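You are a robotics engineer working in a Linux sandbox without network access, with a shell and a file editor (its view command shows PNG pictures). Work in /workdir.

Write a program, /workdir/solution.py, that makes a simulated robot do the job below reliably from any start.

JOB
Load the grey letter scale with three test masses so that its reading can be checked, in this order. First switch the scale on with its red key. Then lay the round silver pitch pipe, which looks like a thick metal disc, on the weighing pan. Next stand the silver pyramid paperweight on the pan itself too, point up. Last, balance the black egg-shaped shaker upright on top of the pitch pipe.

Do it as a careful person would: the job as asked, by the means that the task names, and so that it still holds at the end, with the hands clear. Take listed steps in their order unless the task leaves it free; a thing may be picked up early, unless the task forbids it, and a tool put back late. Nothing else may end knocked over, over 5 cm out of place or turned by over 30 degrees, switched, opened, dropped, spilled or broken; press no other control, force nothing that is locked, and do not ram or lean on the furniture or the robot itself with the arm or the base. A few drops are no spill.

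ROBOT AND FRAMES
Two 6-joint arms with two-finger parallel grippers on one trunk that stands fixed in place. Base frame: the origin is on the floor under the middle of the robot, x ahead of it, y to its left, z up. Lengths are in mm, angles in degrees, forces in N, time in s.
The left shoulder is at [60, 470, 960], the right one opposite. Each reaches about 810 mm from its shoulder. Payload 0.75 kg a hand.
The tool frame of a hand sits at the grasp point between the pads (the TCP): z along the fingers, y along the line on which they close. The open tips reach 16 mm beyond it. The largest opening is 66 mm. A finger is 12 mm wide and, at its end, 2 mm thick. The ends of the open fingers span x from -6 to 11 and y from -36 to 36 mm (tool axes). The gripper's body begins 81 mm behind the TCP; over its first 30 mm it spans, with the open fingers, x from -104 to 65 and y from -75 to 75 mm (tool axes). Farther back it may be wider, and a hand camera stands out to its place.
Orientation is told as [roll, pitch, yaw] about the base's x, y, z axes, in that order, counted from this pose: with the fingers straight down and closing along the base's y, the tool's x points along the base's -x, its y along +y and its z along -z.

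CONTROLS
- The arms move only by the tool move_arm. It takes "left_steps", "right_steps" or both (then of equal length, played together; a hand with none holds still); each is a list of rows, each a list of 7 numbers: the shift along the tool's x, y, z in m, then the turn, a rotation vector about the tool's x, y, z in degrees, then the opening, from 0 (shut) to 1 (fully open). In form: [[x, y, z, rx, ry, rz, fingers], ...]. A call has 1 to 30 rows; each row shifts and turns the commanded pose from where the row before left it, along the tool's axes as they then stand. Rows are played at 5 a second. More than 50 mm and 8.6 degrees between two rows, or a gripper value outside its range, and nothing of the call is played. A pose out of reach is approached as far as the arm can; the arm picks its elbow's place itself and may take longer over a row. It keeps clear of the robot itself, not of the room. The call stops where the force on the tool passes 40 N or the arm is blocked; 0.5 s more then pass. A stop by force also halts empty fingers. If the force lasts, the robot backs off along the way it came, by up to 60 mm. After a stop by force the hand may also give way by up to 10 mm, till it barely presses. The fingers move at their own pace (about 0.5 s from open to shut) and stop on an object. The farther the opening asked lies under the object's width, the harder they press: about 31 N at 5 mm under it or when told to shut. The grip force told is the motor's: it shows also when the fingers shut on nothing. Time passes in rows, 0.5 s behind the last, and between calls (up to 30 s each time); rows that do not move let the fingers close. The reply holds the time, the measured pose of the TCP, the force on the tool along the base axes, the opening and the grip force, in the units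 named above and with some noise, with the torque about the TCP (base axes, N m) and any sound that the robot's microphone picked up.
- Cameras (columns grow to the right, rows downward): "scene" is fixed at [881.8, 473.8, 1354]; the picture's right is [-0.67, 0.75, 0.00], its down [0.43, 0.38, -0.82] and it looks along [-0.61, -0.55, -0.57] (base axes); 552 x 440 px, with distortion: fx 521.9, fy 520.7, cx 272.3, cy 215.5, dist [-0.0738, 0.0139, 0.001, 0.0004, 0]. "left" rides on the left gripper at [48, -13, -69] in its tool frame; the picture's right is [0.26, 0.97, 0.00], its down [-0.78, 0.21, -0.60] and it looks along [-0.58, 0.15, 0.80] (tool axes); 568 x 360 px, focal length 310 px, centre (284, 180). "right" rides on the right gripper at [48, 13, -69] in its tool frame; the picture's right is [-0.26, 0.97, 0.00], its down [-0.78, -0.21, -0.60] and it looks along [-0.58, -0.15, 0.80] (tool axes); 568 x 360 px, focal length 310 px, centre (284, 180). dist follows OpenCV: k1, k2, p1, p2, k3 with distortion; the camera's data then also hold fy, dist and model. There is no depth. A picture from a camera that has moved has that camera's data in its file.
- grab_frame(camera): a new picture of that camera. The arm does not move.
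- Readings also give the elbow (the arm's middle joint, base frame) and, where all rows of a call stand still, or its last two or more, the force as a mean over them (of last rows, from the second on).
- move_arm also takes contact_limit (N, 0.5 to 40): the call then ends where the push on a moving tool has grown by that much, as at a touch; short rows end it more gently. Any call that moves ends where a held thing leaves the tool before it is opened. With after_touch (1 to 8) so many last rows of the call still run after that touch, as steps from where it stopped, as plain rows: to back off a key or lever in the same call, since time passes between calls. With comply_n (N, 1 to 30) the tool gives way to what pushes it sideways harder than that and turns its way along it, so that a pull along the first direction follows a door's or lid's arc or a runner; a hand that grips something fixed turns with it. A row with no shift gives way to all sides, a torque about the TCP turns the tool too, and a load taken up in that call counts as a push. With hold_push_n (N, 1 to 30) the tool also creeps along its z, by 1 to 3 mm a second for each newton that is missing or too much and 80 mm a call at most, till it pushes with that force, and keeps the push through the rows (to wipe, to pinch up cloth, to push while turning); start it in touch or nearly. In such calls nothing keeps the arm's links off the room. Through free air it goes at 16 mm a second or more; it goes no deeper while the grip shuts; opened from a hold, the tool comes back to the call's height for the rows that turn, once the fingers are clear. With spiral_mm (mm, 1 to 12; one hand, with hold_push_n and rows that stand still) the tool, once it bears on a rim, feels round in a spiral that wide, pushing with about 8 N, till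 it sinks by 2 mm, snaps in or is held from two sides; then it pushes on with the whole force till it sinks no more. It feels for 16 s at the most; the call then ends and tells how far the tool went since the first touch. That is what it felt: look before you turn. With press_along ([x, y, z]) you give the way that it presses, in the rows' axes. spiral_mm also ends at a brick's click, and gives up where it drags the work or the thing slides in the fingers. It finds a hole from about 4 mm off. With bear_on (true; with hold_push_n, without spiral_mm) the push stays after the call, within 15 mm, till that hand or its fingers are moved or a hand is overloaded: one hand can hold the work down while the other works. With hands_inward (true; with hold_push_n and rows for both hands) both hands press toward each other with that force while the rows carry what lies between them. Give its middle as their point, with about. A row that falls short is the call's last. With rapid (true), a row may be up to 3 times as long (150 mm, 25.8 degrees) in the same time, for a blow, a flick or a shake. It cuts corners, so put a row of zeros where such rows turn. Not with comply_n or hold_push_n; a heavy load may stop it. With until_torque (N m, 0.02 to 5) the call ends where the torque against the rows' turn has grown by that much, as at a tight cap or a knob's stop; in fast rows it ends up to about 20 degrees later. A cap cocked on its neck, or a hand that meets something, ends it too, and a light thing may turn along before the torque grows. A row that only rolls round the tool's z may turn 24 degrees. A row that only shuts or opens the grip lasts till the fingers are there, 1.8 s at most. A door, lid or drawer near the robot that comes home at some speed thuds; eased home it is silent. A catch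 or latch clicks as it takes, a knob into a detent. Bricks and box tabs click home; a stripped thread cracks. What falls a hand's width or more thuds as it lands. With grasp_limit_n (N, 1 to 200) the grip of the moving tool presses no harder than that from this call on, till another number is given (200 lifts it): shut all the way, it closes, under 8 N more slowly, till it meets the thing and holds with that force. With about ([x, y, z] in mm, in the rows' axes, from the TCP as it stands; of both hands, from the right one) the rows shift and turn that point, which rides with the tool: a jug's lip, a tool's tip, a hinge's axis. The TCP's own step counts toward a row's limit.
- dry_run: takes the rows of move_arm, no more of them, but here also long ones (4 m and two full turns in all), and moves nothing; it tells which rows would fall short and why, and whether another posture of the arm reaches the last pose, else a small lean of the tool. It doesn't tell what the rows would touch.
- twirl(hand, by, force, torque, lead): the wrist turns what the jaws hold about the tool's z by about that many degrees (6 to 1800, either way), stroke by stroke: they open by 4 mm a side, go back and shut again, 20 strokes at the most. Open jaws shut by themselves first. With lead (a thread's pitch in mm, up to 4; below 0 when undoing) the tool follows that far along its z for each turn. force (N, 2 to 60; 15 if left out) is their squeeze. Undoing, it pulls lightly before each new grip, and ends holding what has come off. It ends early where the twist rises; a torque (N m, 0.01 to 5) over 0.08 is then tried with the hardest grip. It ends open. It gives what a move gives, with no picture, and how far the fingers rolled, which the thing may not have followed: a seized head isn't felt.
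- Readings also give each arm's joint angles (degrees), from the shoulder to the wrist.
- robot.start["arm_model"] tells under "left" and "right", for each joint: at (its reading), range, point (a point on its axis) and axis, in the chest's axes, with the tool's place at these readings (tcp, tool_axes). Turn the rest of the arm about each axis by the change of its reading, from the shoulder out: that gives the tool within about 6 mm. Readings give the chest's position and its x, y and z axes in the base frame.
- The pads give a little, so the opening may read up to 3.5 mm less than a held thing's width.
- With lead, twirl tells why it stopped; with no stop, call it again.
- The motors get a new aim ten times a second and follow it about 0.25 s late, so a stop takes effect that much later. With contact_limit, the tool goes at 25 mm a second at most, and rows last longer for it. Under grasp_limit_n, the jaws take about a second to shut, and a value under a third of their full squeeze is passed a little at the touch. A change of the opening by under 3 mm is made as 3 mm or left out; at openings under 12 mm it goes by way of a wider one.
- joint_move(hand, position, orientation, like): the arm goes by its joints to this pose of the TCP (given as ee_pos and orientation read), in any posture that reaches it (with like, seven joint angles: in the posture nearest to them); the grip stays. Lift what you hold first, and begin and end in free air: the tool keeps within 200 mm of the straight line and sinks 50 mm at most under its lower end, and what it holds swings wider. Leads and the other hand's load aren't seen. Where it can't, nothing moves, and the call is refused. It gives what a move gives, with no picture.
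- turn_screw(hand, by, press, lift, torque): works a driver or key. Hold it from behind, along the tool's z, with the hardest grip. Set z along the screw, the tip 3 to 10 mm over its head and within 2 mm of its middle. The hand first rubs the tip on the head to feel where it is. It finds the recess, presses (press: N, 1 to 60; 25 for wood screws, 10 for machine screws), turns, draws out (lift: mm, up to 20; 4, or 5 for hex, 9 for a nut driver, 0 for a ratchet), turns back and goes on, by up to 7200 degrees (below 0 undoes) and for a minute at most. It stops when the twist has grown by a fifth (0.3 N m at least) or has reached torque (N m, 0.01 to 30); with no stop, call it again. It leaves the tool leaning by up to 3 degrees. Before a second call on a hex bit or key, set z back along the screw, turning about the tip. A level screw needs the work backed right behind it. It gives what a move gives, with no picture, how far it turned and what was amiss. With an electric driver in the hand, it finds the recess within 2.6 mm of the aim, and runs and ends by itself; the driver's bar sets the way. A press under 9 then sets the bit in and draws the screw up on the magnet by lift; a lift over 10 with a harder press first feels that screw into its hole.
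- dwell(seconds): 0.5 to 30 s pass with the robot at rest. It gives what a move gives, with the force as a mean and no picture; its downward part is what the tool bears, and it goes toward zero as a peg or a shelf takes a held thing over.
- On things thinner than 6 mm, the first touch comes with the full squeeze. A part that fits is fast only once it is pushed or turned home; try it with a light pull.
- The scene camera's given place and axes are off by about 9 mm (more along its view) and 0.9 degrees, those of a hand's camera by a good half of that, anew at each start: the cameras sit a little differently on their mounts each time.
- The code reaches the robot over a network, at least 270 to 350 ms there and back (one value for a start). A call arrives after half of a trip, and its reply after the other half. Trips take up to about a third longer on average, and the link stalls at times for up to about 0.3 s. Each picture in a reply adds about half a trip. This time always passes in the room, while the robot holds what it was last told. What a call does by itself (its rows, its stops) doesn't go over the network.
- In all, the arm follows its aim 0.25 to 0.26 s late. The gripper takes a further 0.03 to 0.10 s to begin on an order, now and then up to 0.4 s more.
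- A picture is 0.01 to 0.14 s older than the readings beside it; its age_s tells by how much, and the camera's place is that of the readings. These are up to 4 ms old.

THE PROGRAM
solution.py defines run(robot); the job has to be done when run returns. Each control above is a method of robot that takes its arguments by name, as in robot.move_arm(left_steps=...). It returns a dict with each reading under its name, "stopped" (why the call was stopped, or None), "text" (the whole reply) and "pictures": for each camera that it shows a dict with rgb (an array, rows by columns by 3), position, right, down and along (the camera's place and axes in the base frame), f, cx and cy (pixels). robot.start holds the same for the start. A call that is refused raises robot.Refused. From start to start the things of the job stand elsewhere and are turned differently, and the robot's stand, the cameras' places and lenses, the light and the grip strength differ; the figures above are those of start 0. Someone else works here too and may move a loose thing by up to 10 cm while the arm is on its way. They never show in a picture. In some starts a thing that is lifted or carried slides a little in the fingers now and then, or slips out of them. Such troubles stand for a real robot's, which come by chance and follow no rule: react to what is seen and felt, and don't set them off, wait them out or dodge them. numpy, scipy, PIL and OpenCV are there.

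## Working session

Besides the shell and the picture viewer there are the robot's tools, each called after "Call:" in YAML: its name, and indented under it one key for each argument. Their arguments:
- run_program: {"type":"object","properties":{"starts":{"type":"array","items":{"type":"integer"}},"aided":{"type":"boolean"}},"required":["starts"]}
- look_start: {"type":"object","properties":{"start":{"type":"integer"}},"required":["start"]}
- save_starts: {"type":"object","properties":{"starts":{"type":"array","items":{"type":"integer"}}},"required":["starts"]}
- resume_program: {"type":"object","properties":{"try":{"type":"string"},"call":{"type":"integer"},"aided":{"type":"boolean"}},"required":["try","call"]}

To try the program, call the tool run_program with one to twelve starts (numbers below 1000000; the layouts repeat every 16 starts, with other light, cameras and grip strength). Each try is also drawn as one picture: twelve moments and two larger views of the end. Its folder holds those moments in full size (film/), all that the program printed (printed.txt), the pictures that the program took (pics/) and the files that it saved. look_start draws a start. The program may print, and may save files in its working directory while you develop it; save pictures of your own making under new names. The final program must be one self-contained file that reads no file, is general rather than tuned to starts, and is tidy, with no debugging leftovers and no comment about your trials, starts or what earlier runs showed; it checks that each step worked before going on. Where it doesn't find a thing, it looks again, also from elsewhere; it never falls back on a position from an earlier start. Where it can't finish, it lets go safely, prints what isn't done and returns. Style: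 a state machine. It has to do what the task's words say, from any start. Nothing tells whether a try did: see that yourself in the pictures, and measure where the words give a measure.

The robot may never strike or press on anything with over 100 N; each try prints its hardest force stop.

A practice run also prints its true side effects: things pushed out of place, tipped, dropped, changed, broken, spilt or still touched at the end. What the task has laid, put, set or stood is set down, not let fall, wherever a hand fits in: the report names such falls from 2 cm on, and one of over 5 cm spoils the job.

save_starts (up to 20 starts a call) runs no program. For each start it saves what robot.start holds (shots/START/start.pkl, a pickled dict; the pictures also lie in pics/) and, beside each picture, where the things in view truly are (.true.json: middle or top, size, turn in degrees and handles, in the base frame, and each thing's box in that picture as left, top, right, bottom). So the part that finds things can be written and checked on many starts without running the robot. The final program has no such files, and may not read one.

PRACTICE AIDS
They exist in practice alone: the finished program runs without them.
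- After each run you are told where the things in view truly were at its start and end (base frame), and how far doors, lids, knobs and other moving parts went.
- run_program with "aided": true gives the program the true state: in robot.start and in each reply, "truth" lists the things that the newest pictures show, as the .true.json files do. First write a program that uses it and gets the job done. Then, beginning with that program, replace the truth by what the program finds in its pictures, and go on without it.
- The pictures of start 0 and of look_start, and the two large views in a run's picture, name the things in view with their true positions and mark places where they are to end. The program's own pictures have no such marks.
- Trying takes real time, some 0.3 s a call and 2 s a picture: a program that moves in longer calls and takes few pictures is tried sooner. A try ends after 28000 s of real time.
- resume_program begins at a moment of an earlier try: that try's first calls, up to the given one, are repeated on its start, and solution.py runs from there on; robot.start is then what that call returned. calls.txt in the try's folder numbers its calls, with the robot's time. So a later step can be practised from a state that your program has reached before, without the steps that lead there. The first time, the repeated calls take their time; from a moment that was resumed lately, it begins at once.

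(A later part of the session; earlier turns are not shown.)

Call:
run_program:
  starts: [25,27]
  aided: true

```text
start 25: the program ran to its end; ended at 531 s after 241 calls; force stops 0; side effects: none; picture: runs/020_start25/film.png
truly, at the start (base frame, mm): letter scale power key middle [392.0, 140.0, 822.0], slid to -0.0 (shut 0.0, open 3.0); pitch pipe middle [326.0, 46.0, 806.0], turned 58.0 degrees; letter scale weighing pan top [487.0, 105.0, 831.0], turned -130.0 degrees; pyramid paperweight middle [522.0, 252.0, 834.0], turned 26.0 degrees; tall hand shaker middle [439.0, 323.0, 832.0], turned -88.0 degrees; letter scale tare key middle [374.0, 118.0, 822.0], slid to -0.0 (shut 0.0, open 3.0); letter scale pan middle [487.0, 105.0, 829.0], slid to -0.0 (shut -1.0, open 6.0); letter scale middle [468.0, 121.0, 809.0], turned -130.0 degrees; internet router pairing key middle [627.0, -26.0, 832.0], slid to -0.0 (shut 0.0, open 3.0); letter scale cord middle [612.0, -136.0, 815.0]; certificate middle [612.0, 340.0, 799.0], its own corners [[581.0, 464.0, 799.0], [484.0, 352.0, 799.0], [644.0, 215.0, 799.0], [740.0, 328.0, 799.0]], 100% lying open; internet router power switch middle [653.0, -47.0, 835.0], turned to 24.0 degrees (shut 0.0, open 24.0); internet router right aerial middle [700.0, -107.0, 880.0], turned to 0.0 degrees (shut 0.0, open 80.0); letter scale plug middle [700.0, -231.0, 928.0], turned -130.0 degrees; internet router middle [705.0, 0.0, 814.0], turned -130.0 degrees; paper shredder start key middle [220.0, -258.0, 680.0], slid to -0.0 (shut 0.0, open 3.0)
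truly, at the end (base frame, mm): letter scale power key middle [392.0, 140.0, 822.0], slid to -0.0 (shut 0.0, open 3.0); pitch pipe middle [326.0, 46.0, 806.0], turned 58.0 degrees; letter scale weighing pan top [487.0, 105.0, 831.0], turned -130.0 degrees; pyramid paperweight middle [523.0, 252.0, 834.0], turned 27.0 degrees; tall hand shaker middle [445.0, 293.0, 832.0], turned -38.0 degrees; work room light switch middle [580.0, -391.0, 1159.0], turned to 24.0 degrees (shut 0.0, open 24.0); letter scale tare key middle [374.0, 118.0, 822.0], slid to -0.0 (shut 0.0, open 3.0); paper shredder plug middle [481.0, -491.0, 858.0], turned -130.0 degrees; paper shredder power switch middle [175.0, -312.0, 683.0], turned to -0.0 degrees (shut 0.0, open 24.0); paper shredder start key middle [220.0, -258.0, 680.0], slid to -0.0 (shut 0.0, open 3.0); certificate middle [613.0, 339.0, 799.0], its own corners [[582.0, 464.0, 799.0], [485.0, 351.0, 799.0], [645.0, 215.0, 799.0], [741.0, 327.0, 799.0]], 100% lying open
truly, parts that move: letter scale power key slides from 0 (shut) to 3 (open) mm: -0 at the start, -0 to -0 on the way, -0 at the end; letter scale tare key slides from 0 (shut) to 3 (open) mm: -0 at the start, -0 to -0 on the way, -0 at the end; letter scale pan slides from -1 (shut) to 6 (open) mm: -0 at the start, -0 to -0 on the way, -0 at the end; internet router pairing key slides from 0 (shut) to 3 (open) mm: -0 at the start, -0 to -0 on the way, -0 at the end; internet router power switch turns from 0 (shut) to 24 (open) degrees: 24 at the start, 24 to 24 on the way, 24 at the end; internet router right aerial turns from 0 (shut) to 80 (open) degrees: 0 at the start, 0 to 0 on the way, 0 at the end; paper shredder start key slides from 0 (shut) to 3 (open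) mm: -0 at the start, -0 to -0 on the way, -0 at the end; paper shredder feed lid turns from 0 (shut) to 95 (open) degrees: -0 at the start, -0 to -0 on the way, -0 at the end
Setback: the load slipped
Setback: the shaker is not to be seen where it was
Setback: the shaker is not to be seen where it was
Setback: the shaker was put back for a new grip
Setback: the load slipped
Setback: the shaker was put back for a new grip
Not done: the letter scale is not switched on; the pitch pipe is not on the pan; the paperweight is not on the pan; the shaker is not on the pitch pipe; the last look has not confirmed the load

start 27: the program ran to its end; ended at 319 s after 167 calls; force stops 0; side effects: shaker tipped; picture: runs/020_start27/film.png
truly, at the start (base frame, mm): letter scale power key middle [375.0, -210.0, 828.0], slid to -0.0 (shut 0.0, open 3.0); pitch pipe middle [274.0, -284.0, 812.0], turned -1.0 degrees; letter scale weighing pan top [407.0, -307.0, 837.0], turned 178.0 degrees; pyramid paperweight middle [569.0, -406.0, 840.0], turned 102.0 degrees; tall hand shaker middle [558.0, -219.0, 838.0], turned 69.0 degrees; letter scale pan middle [407.0, -307.0, 835.0], slid to -0.0 (shut -1.0, open 6.0); letter scale middle [407.0, -282.0, 815.0], turned 178.0 degrees; letter scale tare key middle [347.0, -209.0, 828.0], slid to -0.0 (shut 0.0, open 3.0); internet router pairing key middle [390.0, -498.0, 838.0], slid to -0.0 (shut 0.0, open 3.0); internet router power switch middle [389.0, -532.0, 841.0], turned to 24.0 degrees (shut 0.0, open 24.0); letter scale cord middle [294.0, -554.0, 820.0]; internet router right aerial middle [371.0, -605.0, 886.0], turned to 0.0 degrees (shut 0.0, open 80.0); internet router middle [458.0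, -544.0, 820.0], turned 178.0 degrees; letter scale plug middle [273.0, -682.0, 934.0], turned 178.0 degrees; internet router left aerial middle [541.0, -611.0, 886.0], turned to 0.0 degrees (shut 0.0, open 80.0); certificate middle [668.0, -261.0, 804.0], its own corners [[747.0, -159.0, 804.0], [599.0, -153.0, 804.0], [590.0, -362.0, 805.0], [738.0, -369.0, 804.0]], 100% lying open
truly, at the end (base frame, mm): letter scale power key middle [375.0, -210.0, 828.0], slid to -0.0 (shut 0.0, open 3.0); pitch pipe middle [274.0, -284.0, 812.0], turned -1.0 degrees; letter scale weighing pan top [407.0, -307.0, 837.0], turned 178.0 degrees; pyramid paperweight middle [569.0, -406.0, 840.0], turned 102.0 degrees; tall hand shaker middle [617.0, -285.0, 834.0], turned -173.0 degrees; letter scale pan middle [407.0, -307.0, 835.0], slid to -0.0 (shut -1.0, open 6.0); internet router pairing key middle [390.0, -498.0, 838.0], slid to -0.0 (shut 0.0, open 3.0); internet router power switch middle [389.0, -532.0, 841.0], turned to 24.0 degrees (shut 0.0, open 24.0); internet router right aerial middle [371.0, -605.0, 886.0], turned to 0.0 degrees (shut 0.0, open 80.0); letter scale middle [407.0, -282.0, 815.0], turned 178.0 degrees; letter scale tare key middle [347.0, -209.0, 828.0], slid to -0.0 (shut 0.0, open 3.0); letter scale cord middle [294.0, -554.0, 820.0]; letter scale plug middle [273.0, -682.0, 934.0], turned 178.0 degrees; internet router middle [458.0, -544.0, 820.0], turned 178.0 degrees; internet router left aerial middle [541.0, -611.0, 886.0], turned to 0.0 degrees (shut 0.0, open 80.0)
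truly, parts that move: letter scale power key slides from 0 (shut) to 3 (open) mm: -0 at the start, -0 to -0 on the way, -0 at the end; letter scale pan slides from -1 (shut) to 6 (open) mm: -0 at the start, -0 to -0 on the way, -0 at the end; letter scale tare key slides from 0 (shut) to 3 (open) mm: -0 at the start, -0 to -0 on the way, -0 at the end; internet router pairing key slides from 0 (shut) to 3 (open) mm: -0 at the start, -0 to -0 on the way, -0 at the end; internet router power switch turns from 0 (shut) to 24 (open) degrees: 24 at the start, 24 to 24 on the way, 24 at the end; internet router right aerial turns from 0 (shut) to 80 (open) degrees: 0 at the start, 0 to 0 on the way, 0 at the end; internet router left aerial turns from 0 (shut) to 80 (open) degrees: 0 at the start, 0 to 0 on the way, 0 at the end; counter right top drawer slides from 0 (shut) to 360 (open) mm: 0 at the start, 0 to 0 on the way, 0 at the end
Setback: the shaker is not where it was
Setback: the shaker was put back for a new grip
Setback: the shaker was put back for a new grip
Setback: the shaker is out of reach
Setback: the shaker is out of reach
Not done: the letter scale is not switched on; the pitch pipe is not on the pan; the paperweight is not on the pan; the shaker is not on the pitch pipe; the last look has not confirmed the load
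```

```bash
cd /workdir && for r in 25 27; do grep -h -E "LAID|TRUE|STOP|grasp" runs/020_start$r/notes.txt | cut -c1-110 | tr '\n' ';'; echo; done
```

```text
[18] TRUE 0 [439.0, 323.0, 832.0] believed (0, 23);[41] LAID 67 70 67 [451.0, 314.0, 828.0];[41] TRUE 67 [451.0, 314.0, 828.0] believed (67, -121);[41] grasp shaker [17 39 27];[44] grasp shaker [17 39 27];[52] STOP stopped in row 6 (left hand): the held thing left the tool; the commanded pose is now the ;[58] TRUE 102 [585.0, 357.0, 823.0] believed False;[85] TRUE 102 [585.0, 357.0, 823.0] believed (0, 14);[93] TRUE 102 [585.0, 357.0, 823.0] believed False;[119] TRUE 102 [585.0, 357.0, 823.0] believed (0, 14);[141] LAID -64 0 102 [457.0, 328.0, 823.0];[141] TRUE 102 [457.0, 328.0, 823.0] believed (103, 35);[141] grasp shaker [ 70  11 -45];[144] grasp shaker [ 44  12 -45];[168] TRUE 0 [447.0, 324.0, 832.0] believed (0, 23);[191] LAID -89 0 102 [487.0, 302.0, 823.0];[191] TRUE 102 [487.0, 302.0, 823.0] believed (103, 8);[191] grasp shaker [132 -16 -29];[194] grasp shaker [190 -15 -29];[204] STOP stopped in row 6 (left hand): the held thing left the tool; the commanded pose is now the ;[212] TRUE 102 [456.0, 292.0, 823.0] believed (104, 26);[212] grasp shaker [216  -2 -29];[216] grasp shaker [150  -2 -29];[241] TRUE 0 [445.0, 293.0, 832.0] believed (0, 27);
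[18] TRUE 0 [558.0, -219.0, 838.0] believed (0, -28);[40] LAID 67 -30 67 [586.0, -274.0, 834.0];[40] TRUE 67 [586.0, -274.0, 834.0] believed (105, -25);[40] grasp shaker [231  -3   3];[44] TRUE 67 [586.0, -274.0, 834.0] believed (72, 158);[44] grasp shaker [ 23 359  27];[47] grasp shaker [ 22 358  19];[81] TRUE 1 [595.0, -272.0, 838.0] believed (0, -22);[107] LAID 95 -60 102 [580.0, -266.0, 828.0];[107] TRUE 102 [580.0, -266.0, 828.0] believed (106, 118);[107] grasp shaker [ 75 318  51];[110] grasp shaker [ 75 318  51];[136] TRUE 1 [591.0, -274.0, 838.0] believed (0, -21);[155] LAID -65 -90 68 [617.0, -285.0, 834.0];[155] TRUE 68 [617.0, -285.0, 834.0] believed (72, -92);[157] grasp shaker [319 -68  -5];[161] TRUE 68 [617.0, -285.0, 834.0] believed (70, -94);[163] grasp shaker [309 -69  -5];
```

```bash
cd /workdir && cat build.sh && wc -l src/*.py && cat src/a_head.py src/b_shapes.py
```

```text
#!/bin/bash
cd /workdir
if [ "$1" = final ]; then cat src/*.py | grep -v '^ *note(' > solution.py; else cat src/*.py devtail.py > solution.py; fi
python3 -c "import solution"
python3 lint.py
  123 src/a_head.py
  133 src/b_shapes.py
  259 src/c_view.py
  257 src/d_arm.py
  344 src/e_plan.py
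  440 src/f_job.py
 1556 total
"""Switch the letter scale on and load it with the pitch pipe, the paperweight and the shaker.

The scene camera finds the scale and the things.  The working hand then calibrates its camera on
its own fingers and its joints on the scale, and takes every thing under that camera's eye.
Job at the end of the file is the state machine.  Lengths are in mm, angles in degrees, and poses
are 4 x 4 matrices in the base frame.
"""
from collections import namedtuple

import cv2
import numpy as np
from scipy.spatial.transform import Rotation

UP = np.array([0.0, 0.0, 1.0])
FLAT = np.array([1.0, 1.0, 0.0])
FINGERS_DOWN = np.diag([-1.0, 1.0, -1.0])


# ---------------------------------------------------------------------------- geometry

def frame(rotation=np.eye(3), origin=(0, 0, 0)):
    pose = np.eye(4)
    pose[:3, :3], pose[:3, 3] = rotation, origin
    return pose


def inverse(pose):
    return frame(pose[:3, :3].T, -pose[:3, :3].T @ pose[:3, 3])


def turn(vector):
    return cv2.Rodrigues(np.radians(np.asarray(vector, float)))[0]


def turn_vector(rotation):
    return Rotation.from_matrix(rotation).as_rotvec(degrees=True)


def standing(origin, yaw=0.0):
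    return frame(turn(yaw * UP), origin)


def apply(pose, points):
    return np.asarray(points) @ pose[:3, :3].T + pose[:3, 3]


def shifted(pose, by):
    return frame(pose[:3, :3], pose[:3, 3] + by)


def nudged(pose, change):
    """The pose shifted by change[:3] and turned about its own origin by change[3:]."""
    return frame(turn(change[3:6]) @ pose[:3, :3], pose[:3, 3] + change[:3])


def leeway(*spreads):
    """The changes that a fit may make to a pose, from the likely size of each of the six."""
    return np.diag(spreads)[np.flatnonzero(spreads)].astype(float)


def between(a, b, share):
    return nudged(a, share * np.r_[b[:3, 3] - a[:3, 3], turn_vector(b[:3, :3] @ a[:3, :3].T)])


def length(vectors):
    return np.linalg.norm(vectors, axis=-1)


def unit(vectors):
    return vectors / (length(vectors)[..., None] + 1e-9)


def heading(vector):
    return np.degrees(np.arctan2(vector[1], vector[0]))


def wrap(angle, period=360):
    return (angle + period / 2) % period - period / 2


def apart(a, b):
    """The level distance between two poses."""
    return length(a[:2, 3] - b[:2, 3])


def lean(pose):
    return np.degrees(np.arccos(np.clip(pose[2, 2], -1, 1)))


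def has_fallen(pose):
    return lean(pose) > 20


def ring(radius, z, count):
    angles = np.arange(count) * 2 * np.pi / count
    return np.c_[radius * np.cos(angles), radius * np.sin(angles), np.full(count, z)]


def rectangle(x0, x1, y0, y1, z):
    return np.array([(x0, y0, z), (x1, y0, z), (x1, y1, z), (x0, y1, z)], float)


def grid(*axes):
    return np.stack(np.meshgrid(*axes, indexing="ij"), -1).reshape(-1, len(axes)).astype(float)


def ramp(value, low, high):
    return np.clip((value - low) / (high - low), 0, 1)


def robust_fit(residuals, guess, spread, tolerance=1.5, rounds=3):
    """Gauss-Newton with a Cauchy loss; each unknown is expected within its spread of zero."""
    spread = np.asarray(spread, float)
    x = np.array(guess, float)
    for _ in range(rounds):
        r = residuals(x)
        slopes = np.array([residuals(x + step) - r for step in 1e-3 * np.eye(len(x))]).T / 1e-3
        weighted = slopes.T / (1 + (r / tolerance) ** 2)
        x -= np.linalg.solve(weighted @ slopes + np.diag(spread ** -2),
                             weighted @ r + x / spread ** 2)
    return x


# ---------------------------------------------------------------------------- what things look like

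# Points on a shape's edges, their tangents (anticlockwise as seen) and what lies inside each.
Edges = namedtuple("Edges", "points tangents inside")
# Poses of a mass over a point of the ground: some to scan with, the scan's step, and all of them.
Stances = namedtuple("Stances", "rough step fine")
ANY, BRIGHT, DARK, RED, METAL = range(5)
INWARD_COLOUR = unit(np.array([(0, 0, 0), (1, 1, 1), (-1, -1, -1), (0.85, -0.37, -0.37),
                               (-0.43, 0.17, 0.89)]))


def join(*parts):
    return Edges(*(np.concatenate(field) for field in zip(*parts)))


def line(a, b, count, inside):
    share = ((np.arange(count) + 1) / (count + 1))[:, None]
    return Edges(a + share * (b - a), np.tile(unit(b - a), (count, 1)), np.full(count, inside))


def polygon(corners, spacing, inside):
    return join(*(line(a, b, max(1, round(length(b - a) / spacing)), inside)
                  for a, b in zip(corners, np.roll(corners, -1, 0))))


def upright(yaws):
    return Stances([np.eye(4)], 2.0, [standing((0, 0, 0), yaw) for yaw in yaws])


def on_its_side(skin, leans, yaws):
    poses = [frame(turn(yaw * UP) @ turn((0, angle, 0))) for angle, yaw in grid(leans, yaws)]
    return [shifted(pose, -apply(pose, 30 * UP) * FLAT - apply(pose, skin).min(0) * UP)
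            for pose in poses]


class Shape:
    """A rigid thing.  Its frame has z up and, for a test mass, the origin in the foot's middle."""

    def outline(self, eye):
        """The edges that show from a point, all in the shape's own frame."""
        return self.all_edges

    def edges(self, pose, eye):
        own = self.outline(apply(inverse(pose), eye))
        return Edges(apply(pose, own.points), own.tangents @ pose[:3, :3].T, own.inside)


class Scale(Shape):
    """The origin is in the middle of the pan's top, and the keys lie toward -y."""
    name = "letter scale"
    height = 33.0
    half_pan = np.array([85.0, 68.0])
    key = np.array([35.0, -95.0, -6.8])
    display = rectangle(-70, 10.2, -105.9, -83.6, -9.7)
    pan = rectangle(-84.8, 84.8, -67.6, 67.6, -0.3)
    all_edges = join(line(pan[0], pan[1], 16, BRIGHT), line(pan[1], pan[2], 13, ANY),
                     line(pan[2], pan[3], 16, ANY), line(pan[3], pan[0], 13, ANY),
                     polygon(display, 6, BRIGHT),
                     polygon(rectangle(25, 45, -104.1, -85.9, -6.8), 5, RED))


class PitchPipe(Shape):
    """A metal disc with a label on its top."""
    name = "pitch pipe"
    radius, height = 30.0, 16.0
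    profile = np.array([(30, 0), (30, 16)], float)
    stances = upright(range(0, 180, 15))
    all_edges = join(polygon(ring(29.7, 15.4, 40), 5, METAL),
                     polygon(rectangle(-15.5, 15.5, -6, 6, 16), 4, ANY))


class Paperweight(Shape):
    """A four-sided spire on a twelve-sided metal base."""
    name = "paperweight"
    radius, height = 28.8, 72.0
    profile = np.array([(28, 0), (28, 8), (24.7, 10), (3.3, 72)])
    stances = upright(range(0, 90, 6))
    all_edges = join(polygon(ring(28.8, 7.7, 12), 4, METAL), polygon(ring(24.7, 10, 4), 7, ANY),
                     *(line(a, b, 6, ANY) for a, b in zip(ring(24.7, 10, 4), ring(3.3, 72, 4))))

    def outline(self, eye):
        points = self.all_edges.points
        sight = points + np.arange(3, 80, 4)[:, None, None] * unit(eye - points)
        width = np.interp(sight[..., 2], (10, 72), (24.2, 2.8), left=0, right=0)
        shows = (np.abs(sight[..., :2]).sum(-1) >= width).all(0)
        return Edges(*(field[shows] for field in self.all_edges))


class Shaker(Shape):
    """A black egg with a flat foot, known by its silhouette."""
    name = "shaker"
    radius, height = 27.5, 68.0
    profile = np.array([(15.5, 0), (27.2, 20.5), (19.8, 57), (10.3, 64.5), (0.5, 68)])
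    skin = np.vstack([ring(r, z, 32) for r, z in profile])
    stances = upright([0])
    fallen = Stances(on_its_side(skin, (67, 102), range(0, 360, 45)), 5.0,
                     on_its_side(skin, (42, 67, 102), range(0, 360, 12)))

    def outline(self, eye):
        ahead = unit(self.height / 2 * UP - eye)
        across = unit(np.cross(ahead, np.eye(3)[np.argmin(np.abs(ahead))]))
        rays = self.skin - eye
        seen = np.c_[rays @ across, rays @ np.cross(across, ahead)] / (rays @ ahead)[:, None]
        order = cv2.convexHull(1000 * seen.astype(np.float32), returnPoints=False).ravel()
        order = np.r_[order, order[0]]
        way = np.r_[0, np.cumsum(length(np.diff(seen[order], axis=0)))]
        at = np.interp((np.arange(48) + 0.5) / 48 * way[-1], way, np.arange(len(way)))
        a, b = self.skin[order[at.astype(int)]], self.skin[order[at.astype(int) + 1]]
        return Edges(a + (at % 1)[:, None] * (b - a), unit(b - a), np.full(len(at), DARK))


SCALE, PIPE, PAPERWEIGHT, SHAKER = Scale(), PitchPipe(), Paperweight(), Shaker()
MASSES = (PIPE, PAPERWEIGHT, SHAKER)

TIPS = np.array([4.1, 0.0, 15.5])  # midway between the finger tips, in the tool frame


def finger_corners(gap, side):
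    """A finger's silhouette in the tool frame: down its back, across its tip, up its face."""
    corners = np.array([(17, 18.7, -23.6), (9, 2.1, 15.5), (9, -0.2, 15.5), (-0.7, -0.2, 15.5),
                        (-14.7, 3.7, -23.6)])
    return (corners + (0, gap / 2, 0)) * (1, side, 1)


def finger_edges(gap):
    parts = []
    for side in (-1, 1):
        corners = finger_corners(gap, side)
        parts += [line(*corners[i:i + 2][::side], count, DARK)
                  for i, count in ((0, 16), (2, 5), (3, 16))]
    return join(*parts)
```

```bash
cd /workdir && cat src/c_view.py
```

```text
# ---------------------------------------------------------------------------- pictures

Found = namedtuple("Found", "score pose")
EdgeMarks = namedtuple("EdgeMarks", "pixels normals weights")
NOTHING = Found(0.0, np.eye(4))
STANDING, LYING = leeway(5, 5, 0.6, 0, 0, 10), leeway(5, 5, 2, 3, 3, 10)


def better(*finds):
    return max(finds, key=lambda found: found.score)


def camera_pose(picture):
    axes = np.array([picture["right"], picture["down"], picture["along"]]).T
    return frame(Rotation.from_matrix(axes).as_matrix(), picture["position"])


def warmth(log_colour):
    """Log of red over blue: about 0.9 on wood and under 0.4 on anything grey."""
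    return log_colour[..., 0] - log_colour[..., 2]


class View:
    """A picture with the pose of its camera; finds shapes in it by their edges."""

    def __init__(self, picture, pose):
        self.pose = pose
        self.focal = np.array([picture["f"], picture.get("fy", picture["f"])])
        self.centre = np.array([picture["cx"], picture["cy"]]) - 0.5
        self.distortion = np.array(picture.get("dist", np.zeros(5)), float)
        self.image = cv2.GaussianBlur(np.asarray(picture["rgb"], np.float32), (0, 0), 0.8)
        self.free = np.zeros(self.image.shape[:2], np.float32)
        self.free[3:-3, 3:-3] = 1
        self._softened = {}

    @property
    def eye(self):
        return self.pose[:3, 3]

    def project(self, points, pose=None):
        own = apply(inverse(self.pose if pose is None else pose), points)
        flat = own[..., :2] / np.maximum(own[..., 2:], 1)
        if self.distortion.any():
            k1, k2, p1, p2, k3 = self.distortion
            x, y = flat[..., :1], flat[..., 1:]
            r = np.minimum(x * x + y * y, 1.5)
            flat = flat * (1 + r * (k1 + r * (k2 + r * k3))) + np.concatenate(
                [2 * p1 * x * y + p2 * (r + 2 * x * x), p1 * (r + 2 * y * y) + 2 * p2 * x * y], -1)
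        return flat * self.focal + self.centre

    def point_at(self, pixel, z):
        flat = ((pixel - self.centre) / self.focal).reshape(1, 1, 2)
        flat = cv2.undistortPoints(flat, np.eye(3), self.distortion).ravel()
        ray = self.pose[:3, :3] @ np.r_[flat, 1]
        return self.eye + ray * (z - self.eye[2]) / ray[2]

    def pixels_per_mm(self, point):
        return self.focal[0] / max((point - self.eye) @ self.pose[:3, 2], 70)

    @staticmethod
    def sample(image, pixels):
        flat = np.clip(pixels.reshape(-1, 2), -10, 10000).astype(np.float32)
        table = np.pad(flat, ((0, -len(flat) % 256), (0, 0))).reshape(-1, 256, 2)
        values = cv2.remap(image, table, None, cv2.INTER_LINEAR, borderMode=cv2.BORDER_REPLICATE)
        values = values.reshape((-1,) + image.shape[2:])[:len(flat)]
        return values.reshape(pixels.shape[:-1] + image.shape[2:])

    def hide(self, pixels, margin=4):
        hull = cv2.convexHull(np.clip(pixels, -1e4, 1e4).round().astype(np.int32))
        cv2.fillConvexPoly(self.free, hull, 0)
        cv2.polylines(self.free, [hull], True, 0, 2 * margin + 1)

    def hide_fingers(self, mount, gap):
        for side in (-1, 1):
            corners = self.project(finger_corners(gap, side), mount)
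            corners[[0, 4]] += 6 * (corners[[0, 4]] - corners[[1, 3]])
            self.hide(corners)

    def hide_arm(self, arm):
        hand = apply(arm.pose, np.r_[grid((-104, 65), (-75, 75), (-81, -150)),
                                     grid((0,), (-38, 38), (16,))])
        self.hide(self.project(hand))
        joints = [arm.shoulder, arm.elbow, apply(arm.pose, arm.wrist), hand.mean(0)]
        for link in zip(joints, joints[1:]):
            self.hide(self.project(np.array(link)), round(45 * self.pixels_per_mm(link[1])))

    def wood_around(self, points):
        """The share of the surroundings of each point that has the colour of wood."""
        around = self.project(points[:, None] + ring(50, 0, 8))
        return ramp(warmth(self.sample(self.softened(8.0), around)), 0.45, 0.65).mean(-1)

    def share_in_sight(self, points):
        return self.sample(self.free, self.project(points)).mean(-1)

    def inward(self, edges):
        along = unit(self.project(edges.points + 0.2 * edges.tangents) - self.project(edges.points))
        return np.stack([along[:, 1], -along[:, 0]], -1)

    def softened(self, probe):
        if probe not in self._softened:
            self._softened[probe] = np.log(cv2.GaussianBlur(self.image, (0, 0), 0.4 * probe) + 8)
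        return self._softened[probe]

    def match(self, edges, shifts, slack):
        """How well, from 0 to 1, the edges show within slack (mm) of each shifted place."""
        probe = float(np.clip(round(slack * self.pixels_per_mm(edges.points.mean(0))), 1.5, 8))
        pixels, step = self.project(edges.points + shifts[:, None]), probe * self.inward(edges)
        inner, outer = (self.sample(self.softened(probe), pixels + s) for s in (step, -step))
        change = inner - outer
        lighter = change.mean(-1)
        differs = ramp(length(change), 0.07, 0.4)
        greyer = ramp(-warmth(change), 0.05, 0.25)
        metal = np.maximum(greyer, differs * ramp(warmth(outer), 0.65, 0.45))
        evidence = np.choose(edges.inside, [
            differs, ramp(lighter, 0.05, 0.35),
            ramp(-lighter, 0.05, 0.4) * ramp(inner.mean(-1), np.log(110), np.log(75)),
            ramp(change[..., 0] - change[..., 1], 0.05, 0.35),
            metal * ramp(warmth(inner), 0.75, 0.55)])
        free = self.sample(self.free, pixels)
        return (evidence * free).sum(-1) / np.maximum(free.sum(-1), 0.6 * len(edges.points))

    def marks(self, edges, reach):
        """Where the picture has each edge, within reach (pixels) of where it is expected."""
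        pixels, normals = self.project(edges.points), self.inward(edges)
        offsets = np.arange(-round(2 * reach) - 3, round(2 * reach) + 4) / 2
        profile = self.sample(self.image, pixels[:, None] + offsets[:, None] * normals[:, None])
        slope = profile[:, 2:] - profile[:, :-2]
        on_grey = warmth(np.log(profile[:, 0] + 8)) < 0.5
        unsigned = (edges.inside == ANY) | ((edges.inside == METAL) & on_grey)
        rise = np.where(unsigned[:, None], length(slope),
                        np.einsum("ijk,ik->ij", slope, INWARD_COLOUR[edges.inside]))
        before, here, after, offsets = rise[:, :-2], rise[:, 1:-1], rise[:, 2:], offsets[2:-2]
        peaks = np.maximum(here, 0) * (here >= before) * (here >= after)
        best = np.arange(len(pixels)), np.argmax(peaks * np.exp(-0.5 * (offsets / reach) ** 2), 1)
        bend = np.minimum(before[best] - 2 * here[best] + after[best], -1e-6)
        offset = offsets[best[1]] + np.clip((before[best] - after[best]) / (4 * bend), -0.5, 0.5)
        found = pixels + offset[:, None] * normals
        free = self.sample(self.free, pixels) * self.sample(self.free, found)
        return EdgeMarks(found, normals, ramp(peaks[best], 2, 9) * free)

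    def misfit(self, points, marks, pose=None):
        """The weighted distances of points from their marks, in units of a mark's precision."""
        away = ((self.project(points, pose) - marks.pixels) * marks.normals).sum(-1)
        return away * marks.weights / 0.5

    def refine(self, shape, pose, ways, slack=2.5):
        """Fit a shape's pose to the picture, by changes of the given ways."""
        amounts = np.zeros(len(ways))
        for share in (1, 0.6, 0.35):
            now = nudged(pose, amounts @ ways)
            edges = shape.edges(now, self.eye)
            marks = self.marks(edges, max(share * slack * self.pixels_per_mm(now[:3, 3]), 1.5))
            own = apply(inverse(now), edges.points)
            amounts = robust_fit(lambda x: self.misfit(apply(nudged(pose, x @ ways), own), marks),
                                 amounts, np.ones(len(ways)), tolerance=4 * share, rounds=2)
        pose = nudged(pose, amounts @ ways)
        return Found(self.judge(shape, pose), pose)

    def judge(self, shape, pose):
        """From 0 to 1: whether the shape's edges are there, and exactly in their place."""
        edges = shape.edges(pose, self.eye)
        room = 0.7 + 0.5 * self.pixels_per_mm(pose[:3, 3])
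        marks, pixels = self.marks(edges, 2.5 * room), self.project(edges.points)
        exact = marks.weights * ramp(length(marks.pixels - pixels), 1.5 * room, 0.7 * room)
        in_sight = max(self.share_in_sight(edges.points), 0.6)
        return float(np.sqrt(self.match(edges, np.zeros((1, 3)), 1.5)[0] * exact.mean() / in_sight))

    def best_of(self, shape, poses, shifts, slack):
        scores = np.array([self.match(shape.edges(pose, self.eye), shifts, slack)
                           for pose in poses])
        i, j = np.unravel_index(scores.argmax(), scores.shape)
        return Found(scores[i, j], shifted(poses[i], shifts[j]))

    def find_mass(self, shape, stances, around, radius, plausible):
        """The best match on the level of a point and near it, weighted by how plausible it is."""
        tile, step = 40.0, stances.step
        shifts = grid(*[np.arange(-tile / 2, tile / 2, step)] * 2, [0])
        count = np.ceil(radius / tile - 0.5)
        places, scores = [np.zeros((0, 3))], [np.zeros(0)]
        for middle in around + tile * grid(*[np.arange(-count, count + 1)] * 2, [0]):
            weights = plausible(middle + shifts) * (length(middle + shifts - around) <= radius)
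            if weights.any() and self.share_in_sight(middle + 2 * shifts[::7]) > 0:
                for stance in stances.rough:
                    edges = shape.edges(shifted(stance, middle), self.eye)
                    rim = Edges(*(field[edges.inside != ANY] for field in edges))
                    places.append(middle + shifts)
                    scores.append(weights * self.match(rim, shifts, 1.1 * step))
        places, scores = np.concatenate(places), np.concatenate(scores)
        best = NOTHING
        for _ in range(8):
            if not len(scores) or scores.max() < max(0.2, best.score - 0.25):
                break
            place = places[scores.argmax()]
            scores[length(places - place) < 7] = 0
            guess = self.best_of(shape, [shifted(stance, place) for stance in stances.fine],
                                 0.75 * step * grid(*[range(-2, 3)] * 2, [0]), 1.8).pose
            score, pose = self.refine(shape, guess, LYING if has_fallen(guess) else STANDING)
            best = better(best, Found(score * plausible(place[None])[0], pose))
        return best

    def find_scale(self, heights):
        """Try every red spot as the scale's key, at every height and turn."""
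        colour = np.log(self.image + 8)
        red = ((colour[..., 0] - colour[..., 1] > 0.5) & (colour[..., 1] - colour[..., 2] < 0.4)
               & (self.image[..., 0] > 60))
        red = cv2.morphologyEx(red.astype(np.uint8), cv2.MORPH_CLOSE, np.ones((5, 5)))
        _, _, stats, middles = cv2.connectedComponentsWithStats(red)
        best = NOTHING
        for area, pixel in zip(stats[1:, cv2.CC_STAT_AREA], middles[1:]):
            keys = np.array([self.point_at(pixel, z + SCALE.key[2]) for z in heights])
            key = keys.mean(0)
            if area < 12 or not 60 < area / self.pixels_per_mm(key) ** 2 < 1100:
                continue
            poses = [standing(key, yaw) @ frame(origin=-SCALE.key) for yaw in range(0, 360, 3)]
            best = better(best, self.best_of(SCALE, poses, keys - key, 5))
        return best

    def locate_scale(self, heights, ways, guess=None):
        """The scale where it is expected if it shows there, or else wherever it does."""
        def fitted(pose):
            return self.refine(SCALE, self.refine(SCALE, pose, ways, 9).pose, ways, 4)

        found = NOTHING if guess is None else fitted(guess)
        if found.score < 0.85:
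            other = self.find_scale(heights)
            found = better(found, fitted(other.pose)) if other.score else found
        return found

    def display_contrast(self, scale):
        """How much darker the darkest marks on the display are than it, or None if hidden."""
        low, high = SCALE.display[0] + (20, 4, 0), SCALE.display[2] - (20, 4, 0)
        xs, ys = np.arange(low[0], high[0], 0.5), np.arange(low[1], high[1], 0.5)
        points = apply(scale, grid(xs, ys, [low[2]]))
        if self.share_in_sight(points) < 0.99:
            return None
        grey = np.log(self.sample(self.image, self.project(points)).mean(-1) + 8)
        marks = cv2.morphologyEx(grey.reshape(len(xs), len(ys)), cv2.MORPH_BLACKHAT,
                                 np.ones((13, 13)))
        return float(np.percentile(marks, 98))


def calibrate_mount(pictures, mount, gap):
    """The hand camera's true pose in the tool frame, from where it sees the open fingers."""
    views = [View(picture, mount) for picture in pictures]
    mean = View({**pictures[0], "rgb": np.mean([view.image for view in views], 0)}, mount)
    edges = finger_edges(gap)
    shifts = grid(*[np.arange(-21, 21.1, 1.5)] * 3)
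    change = np.r_[-shifts[mean.match(edges, shifts, 1.2).argmax()], 0, 0, 0]
    for reach in (6, 4, 2.5, 2):
        for view in views:
            view.pose = nudged(mount, change)
        marks = [view.marks(edges, reach) for view in views]
        change = robust_fit(
            lambda x: np.concatenate([mean.misfit(edges.points, m, nudged(mount, x))
                                      for m in marks]),
            change, (5, 5, 5, 0.25, 0.25, 0.25), tolerance=reach / 2)
    return nudged(mount, change)
```

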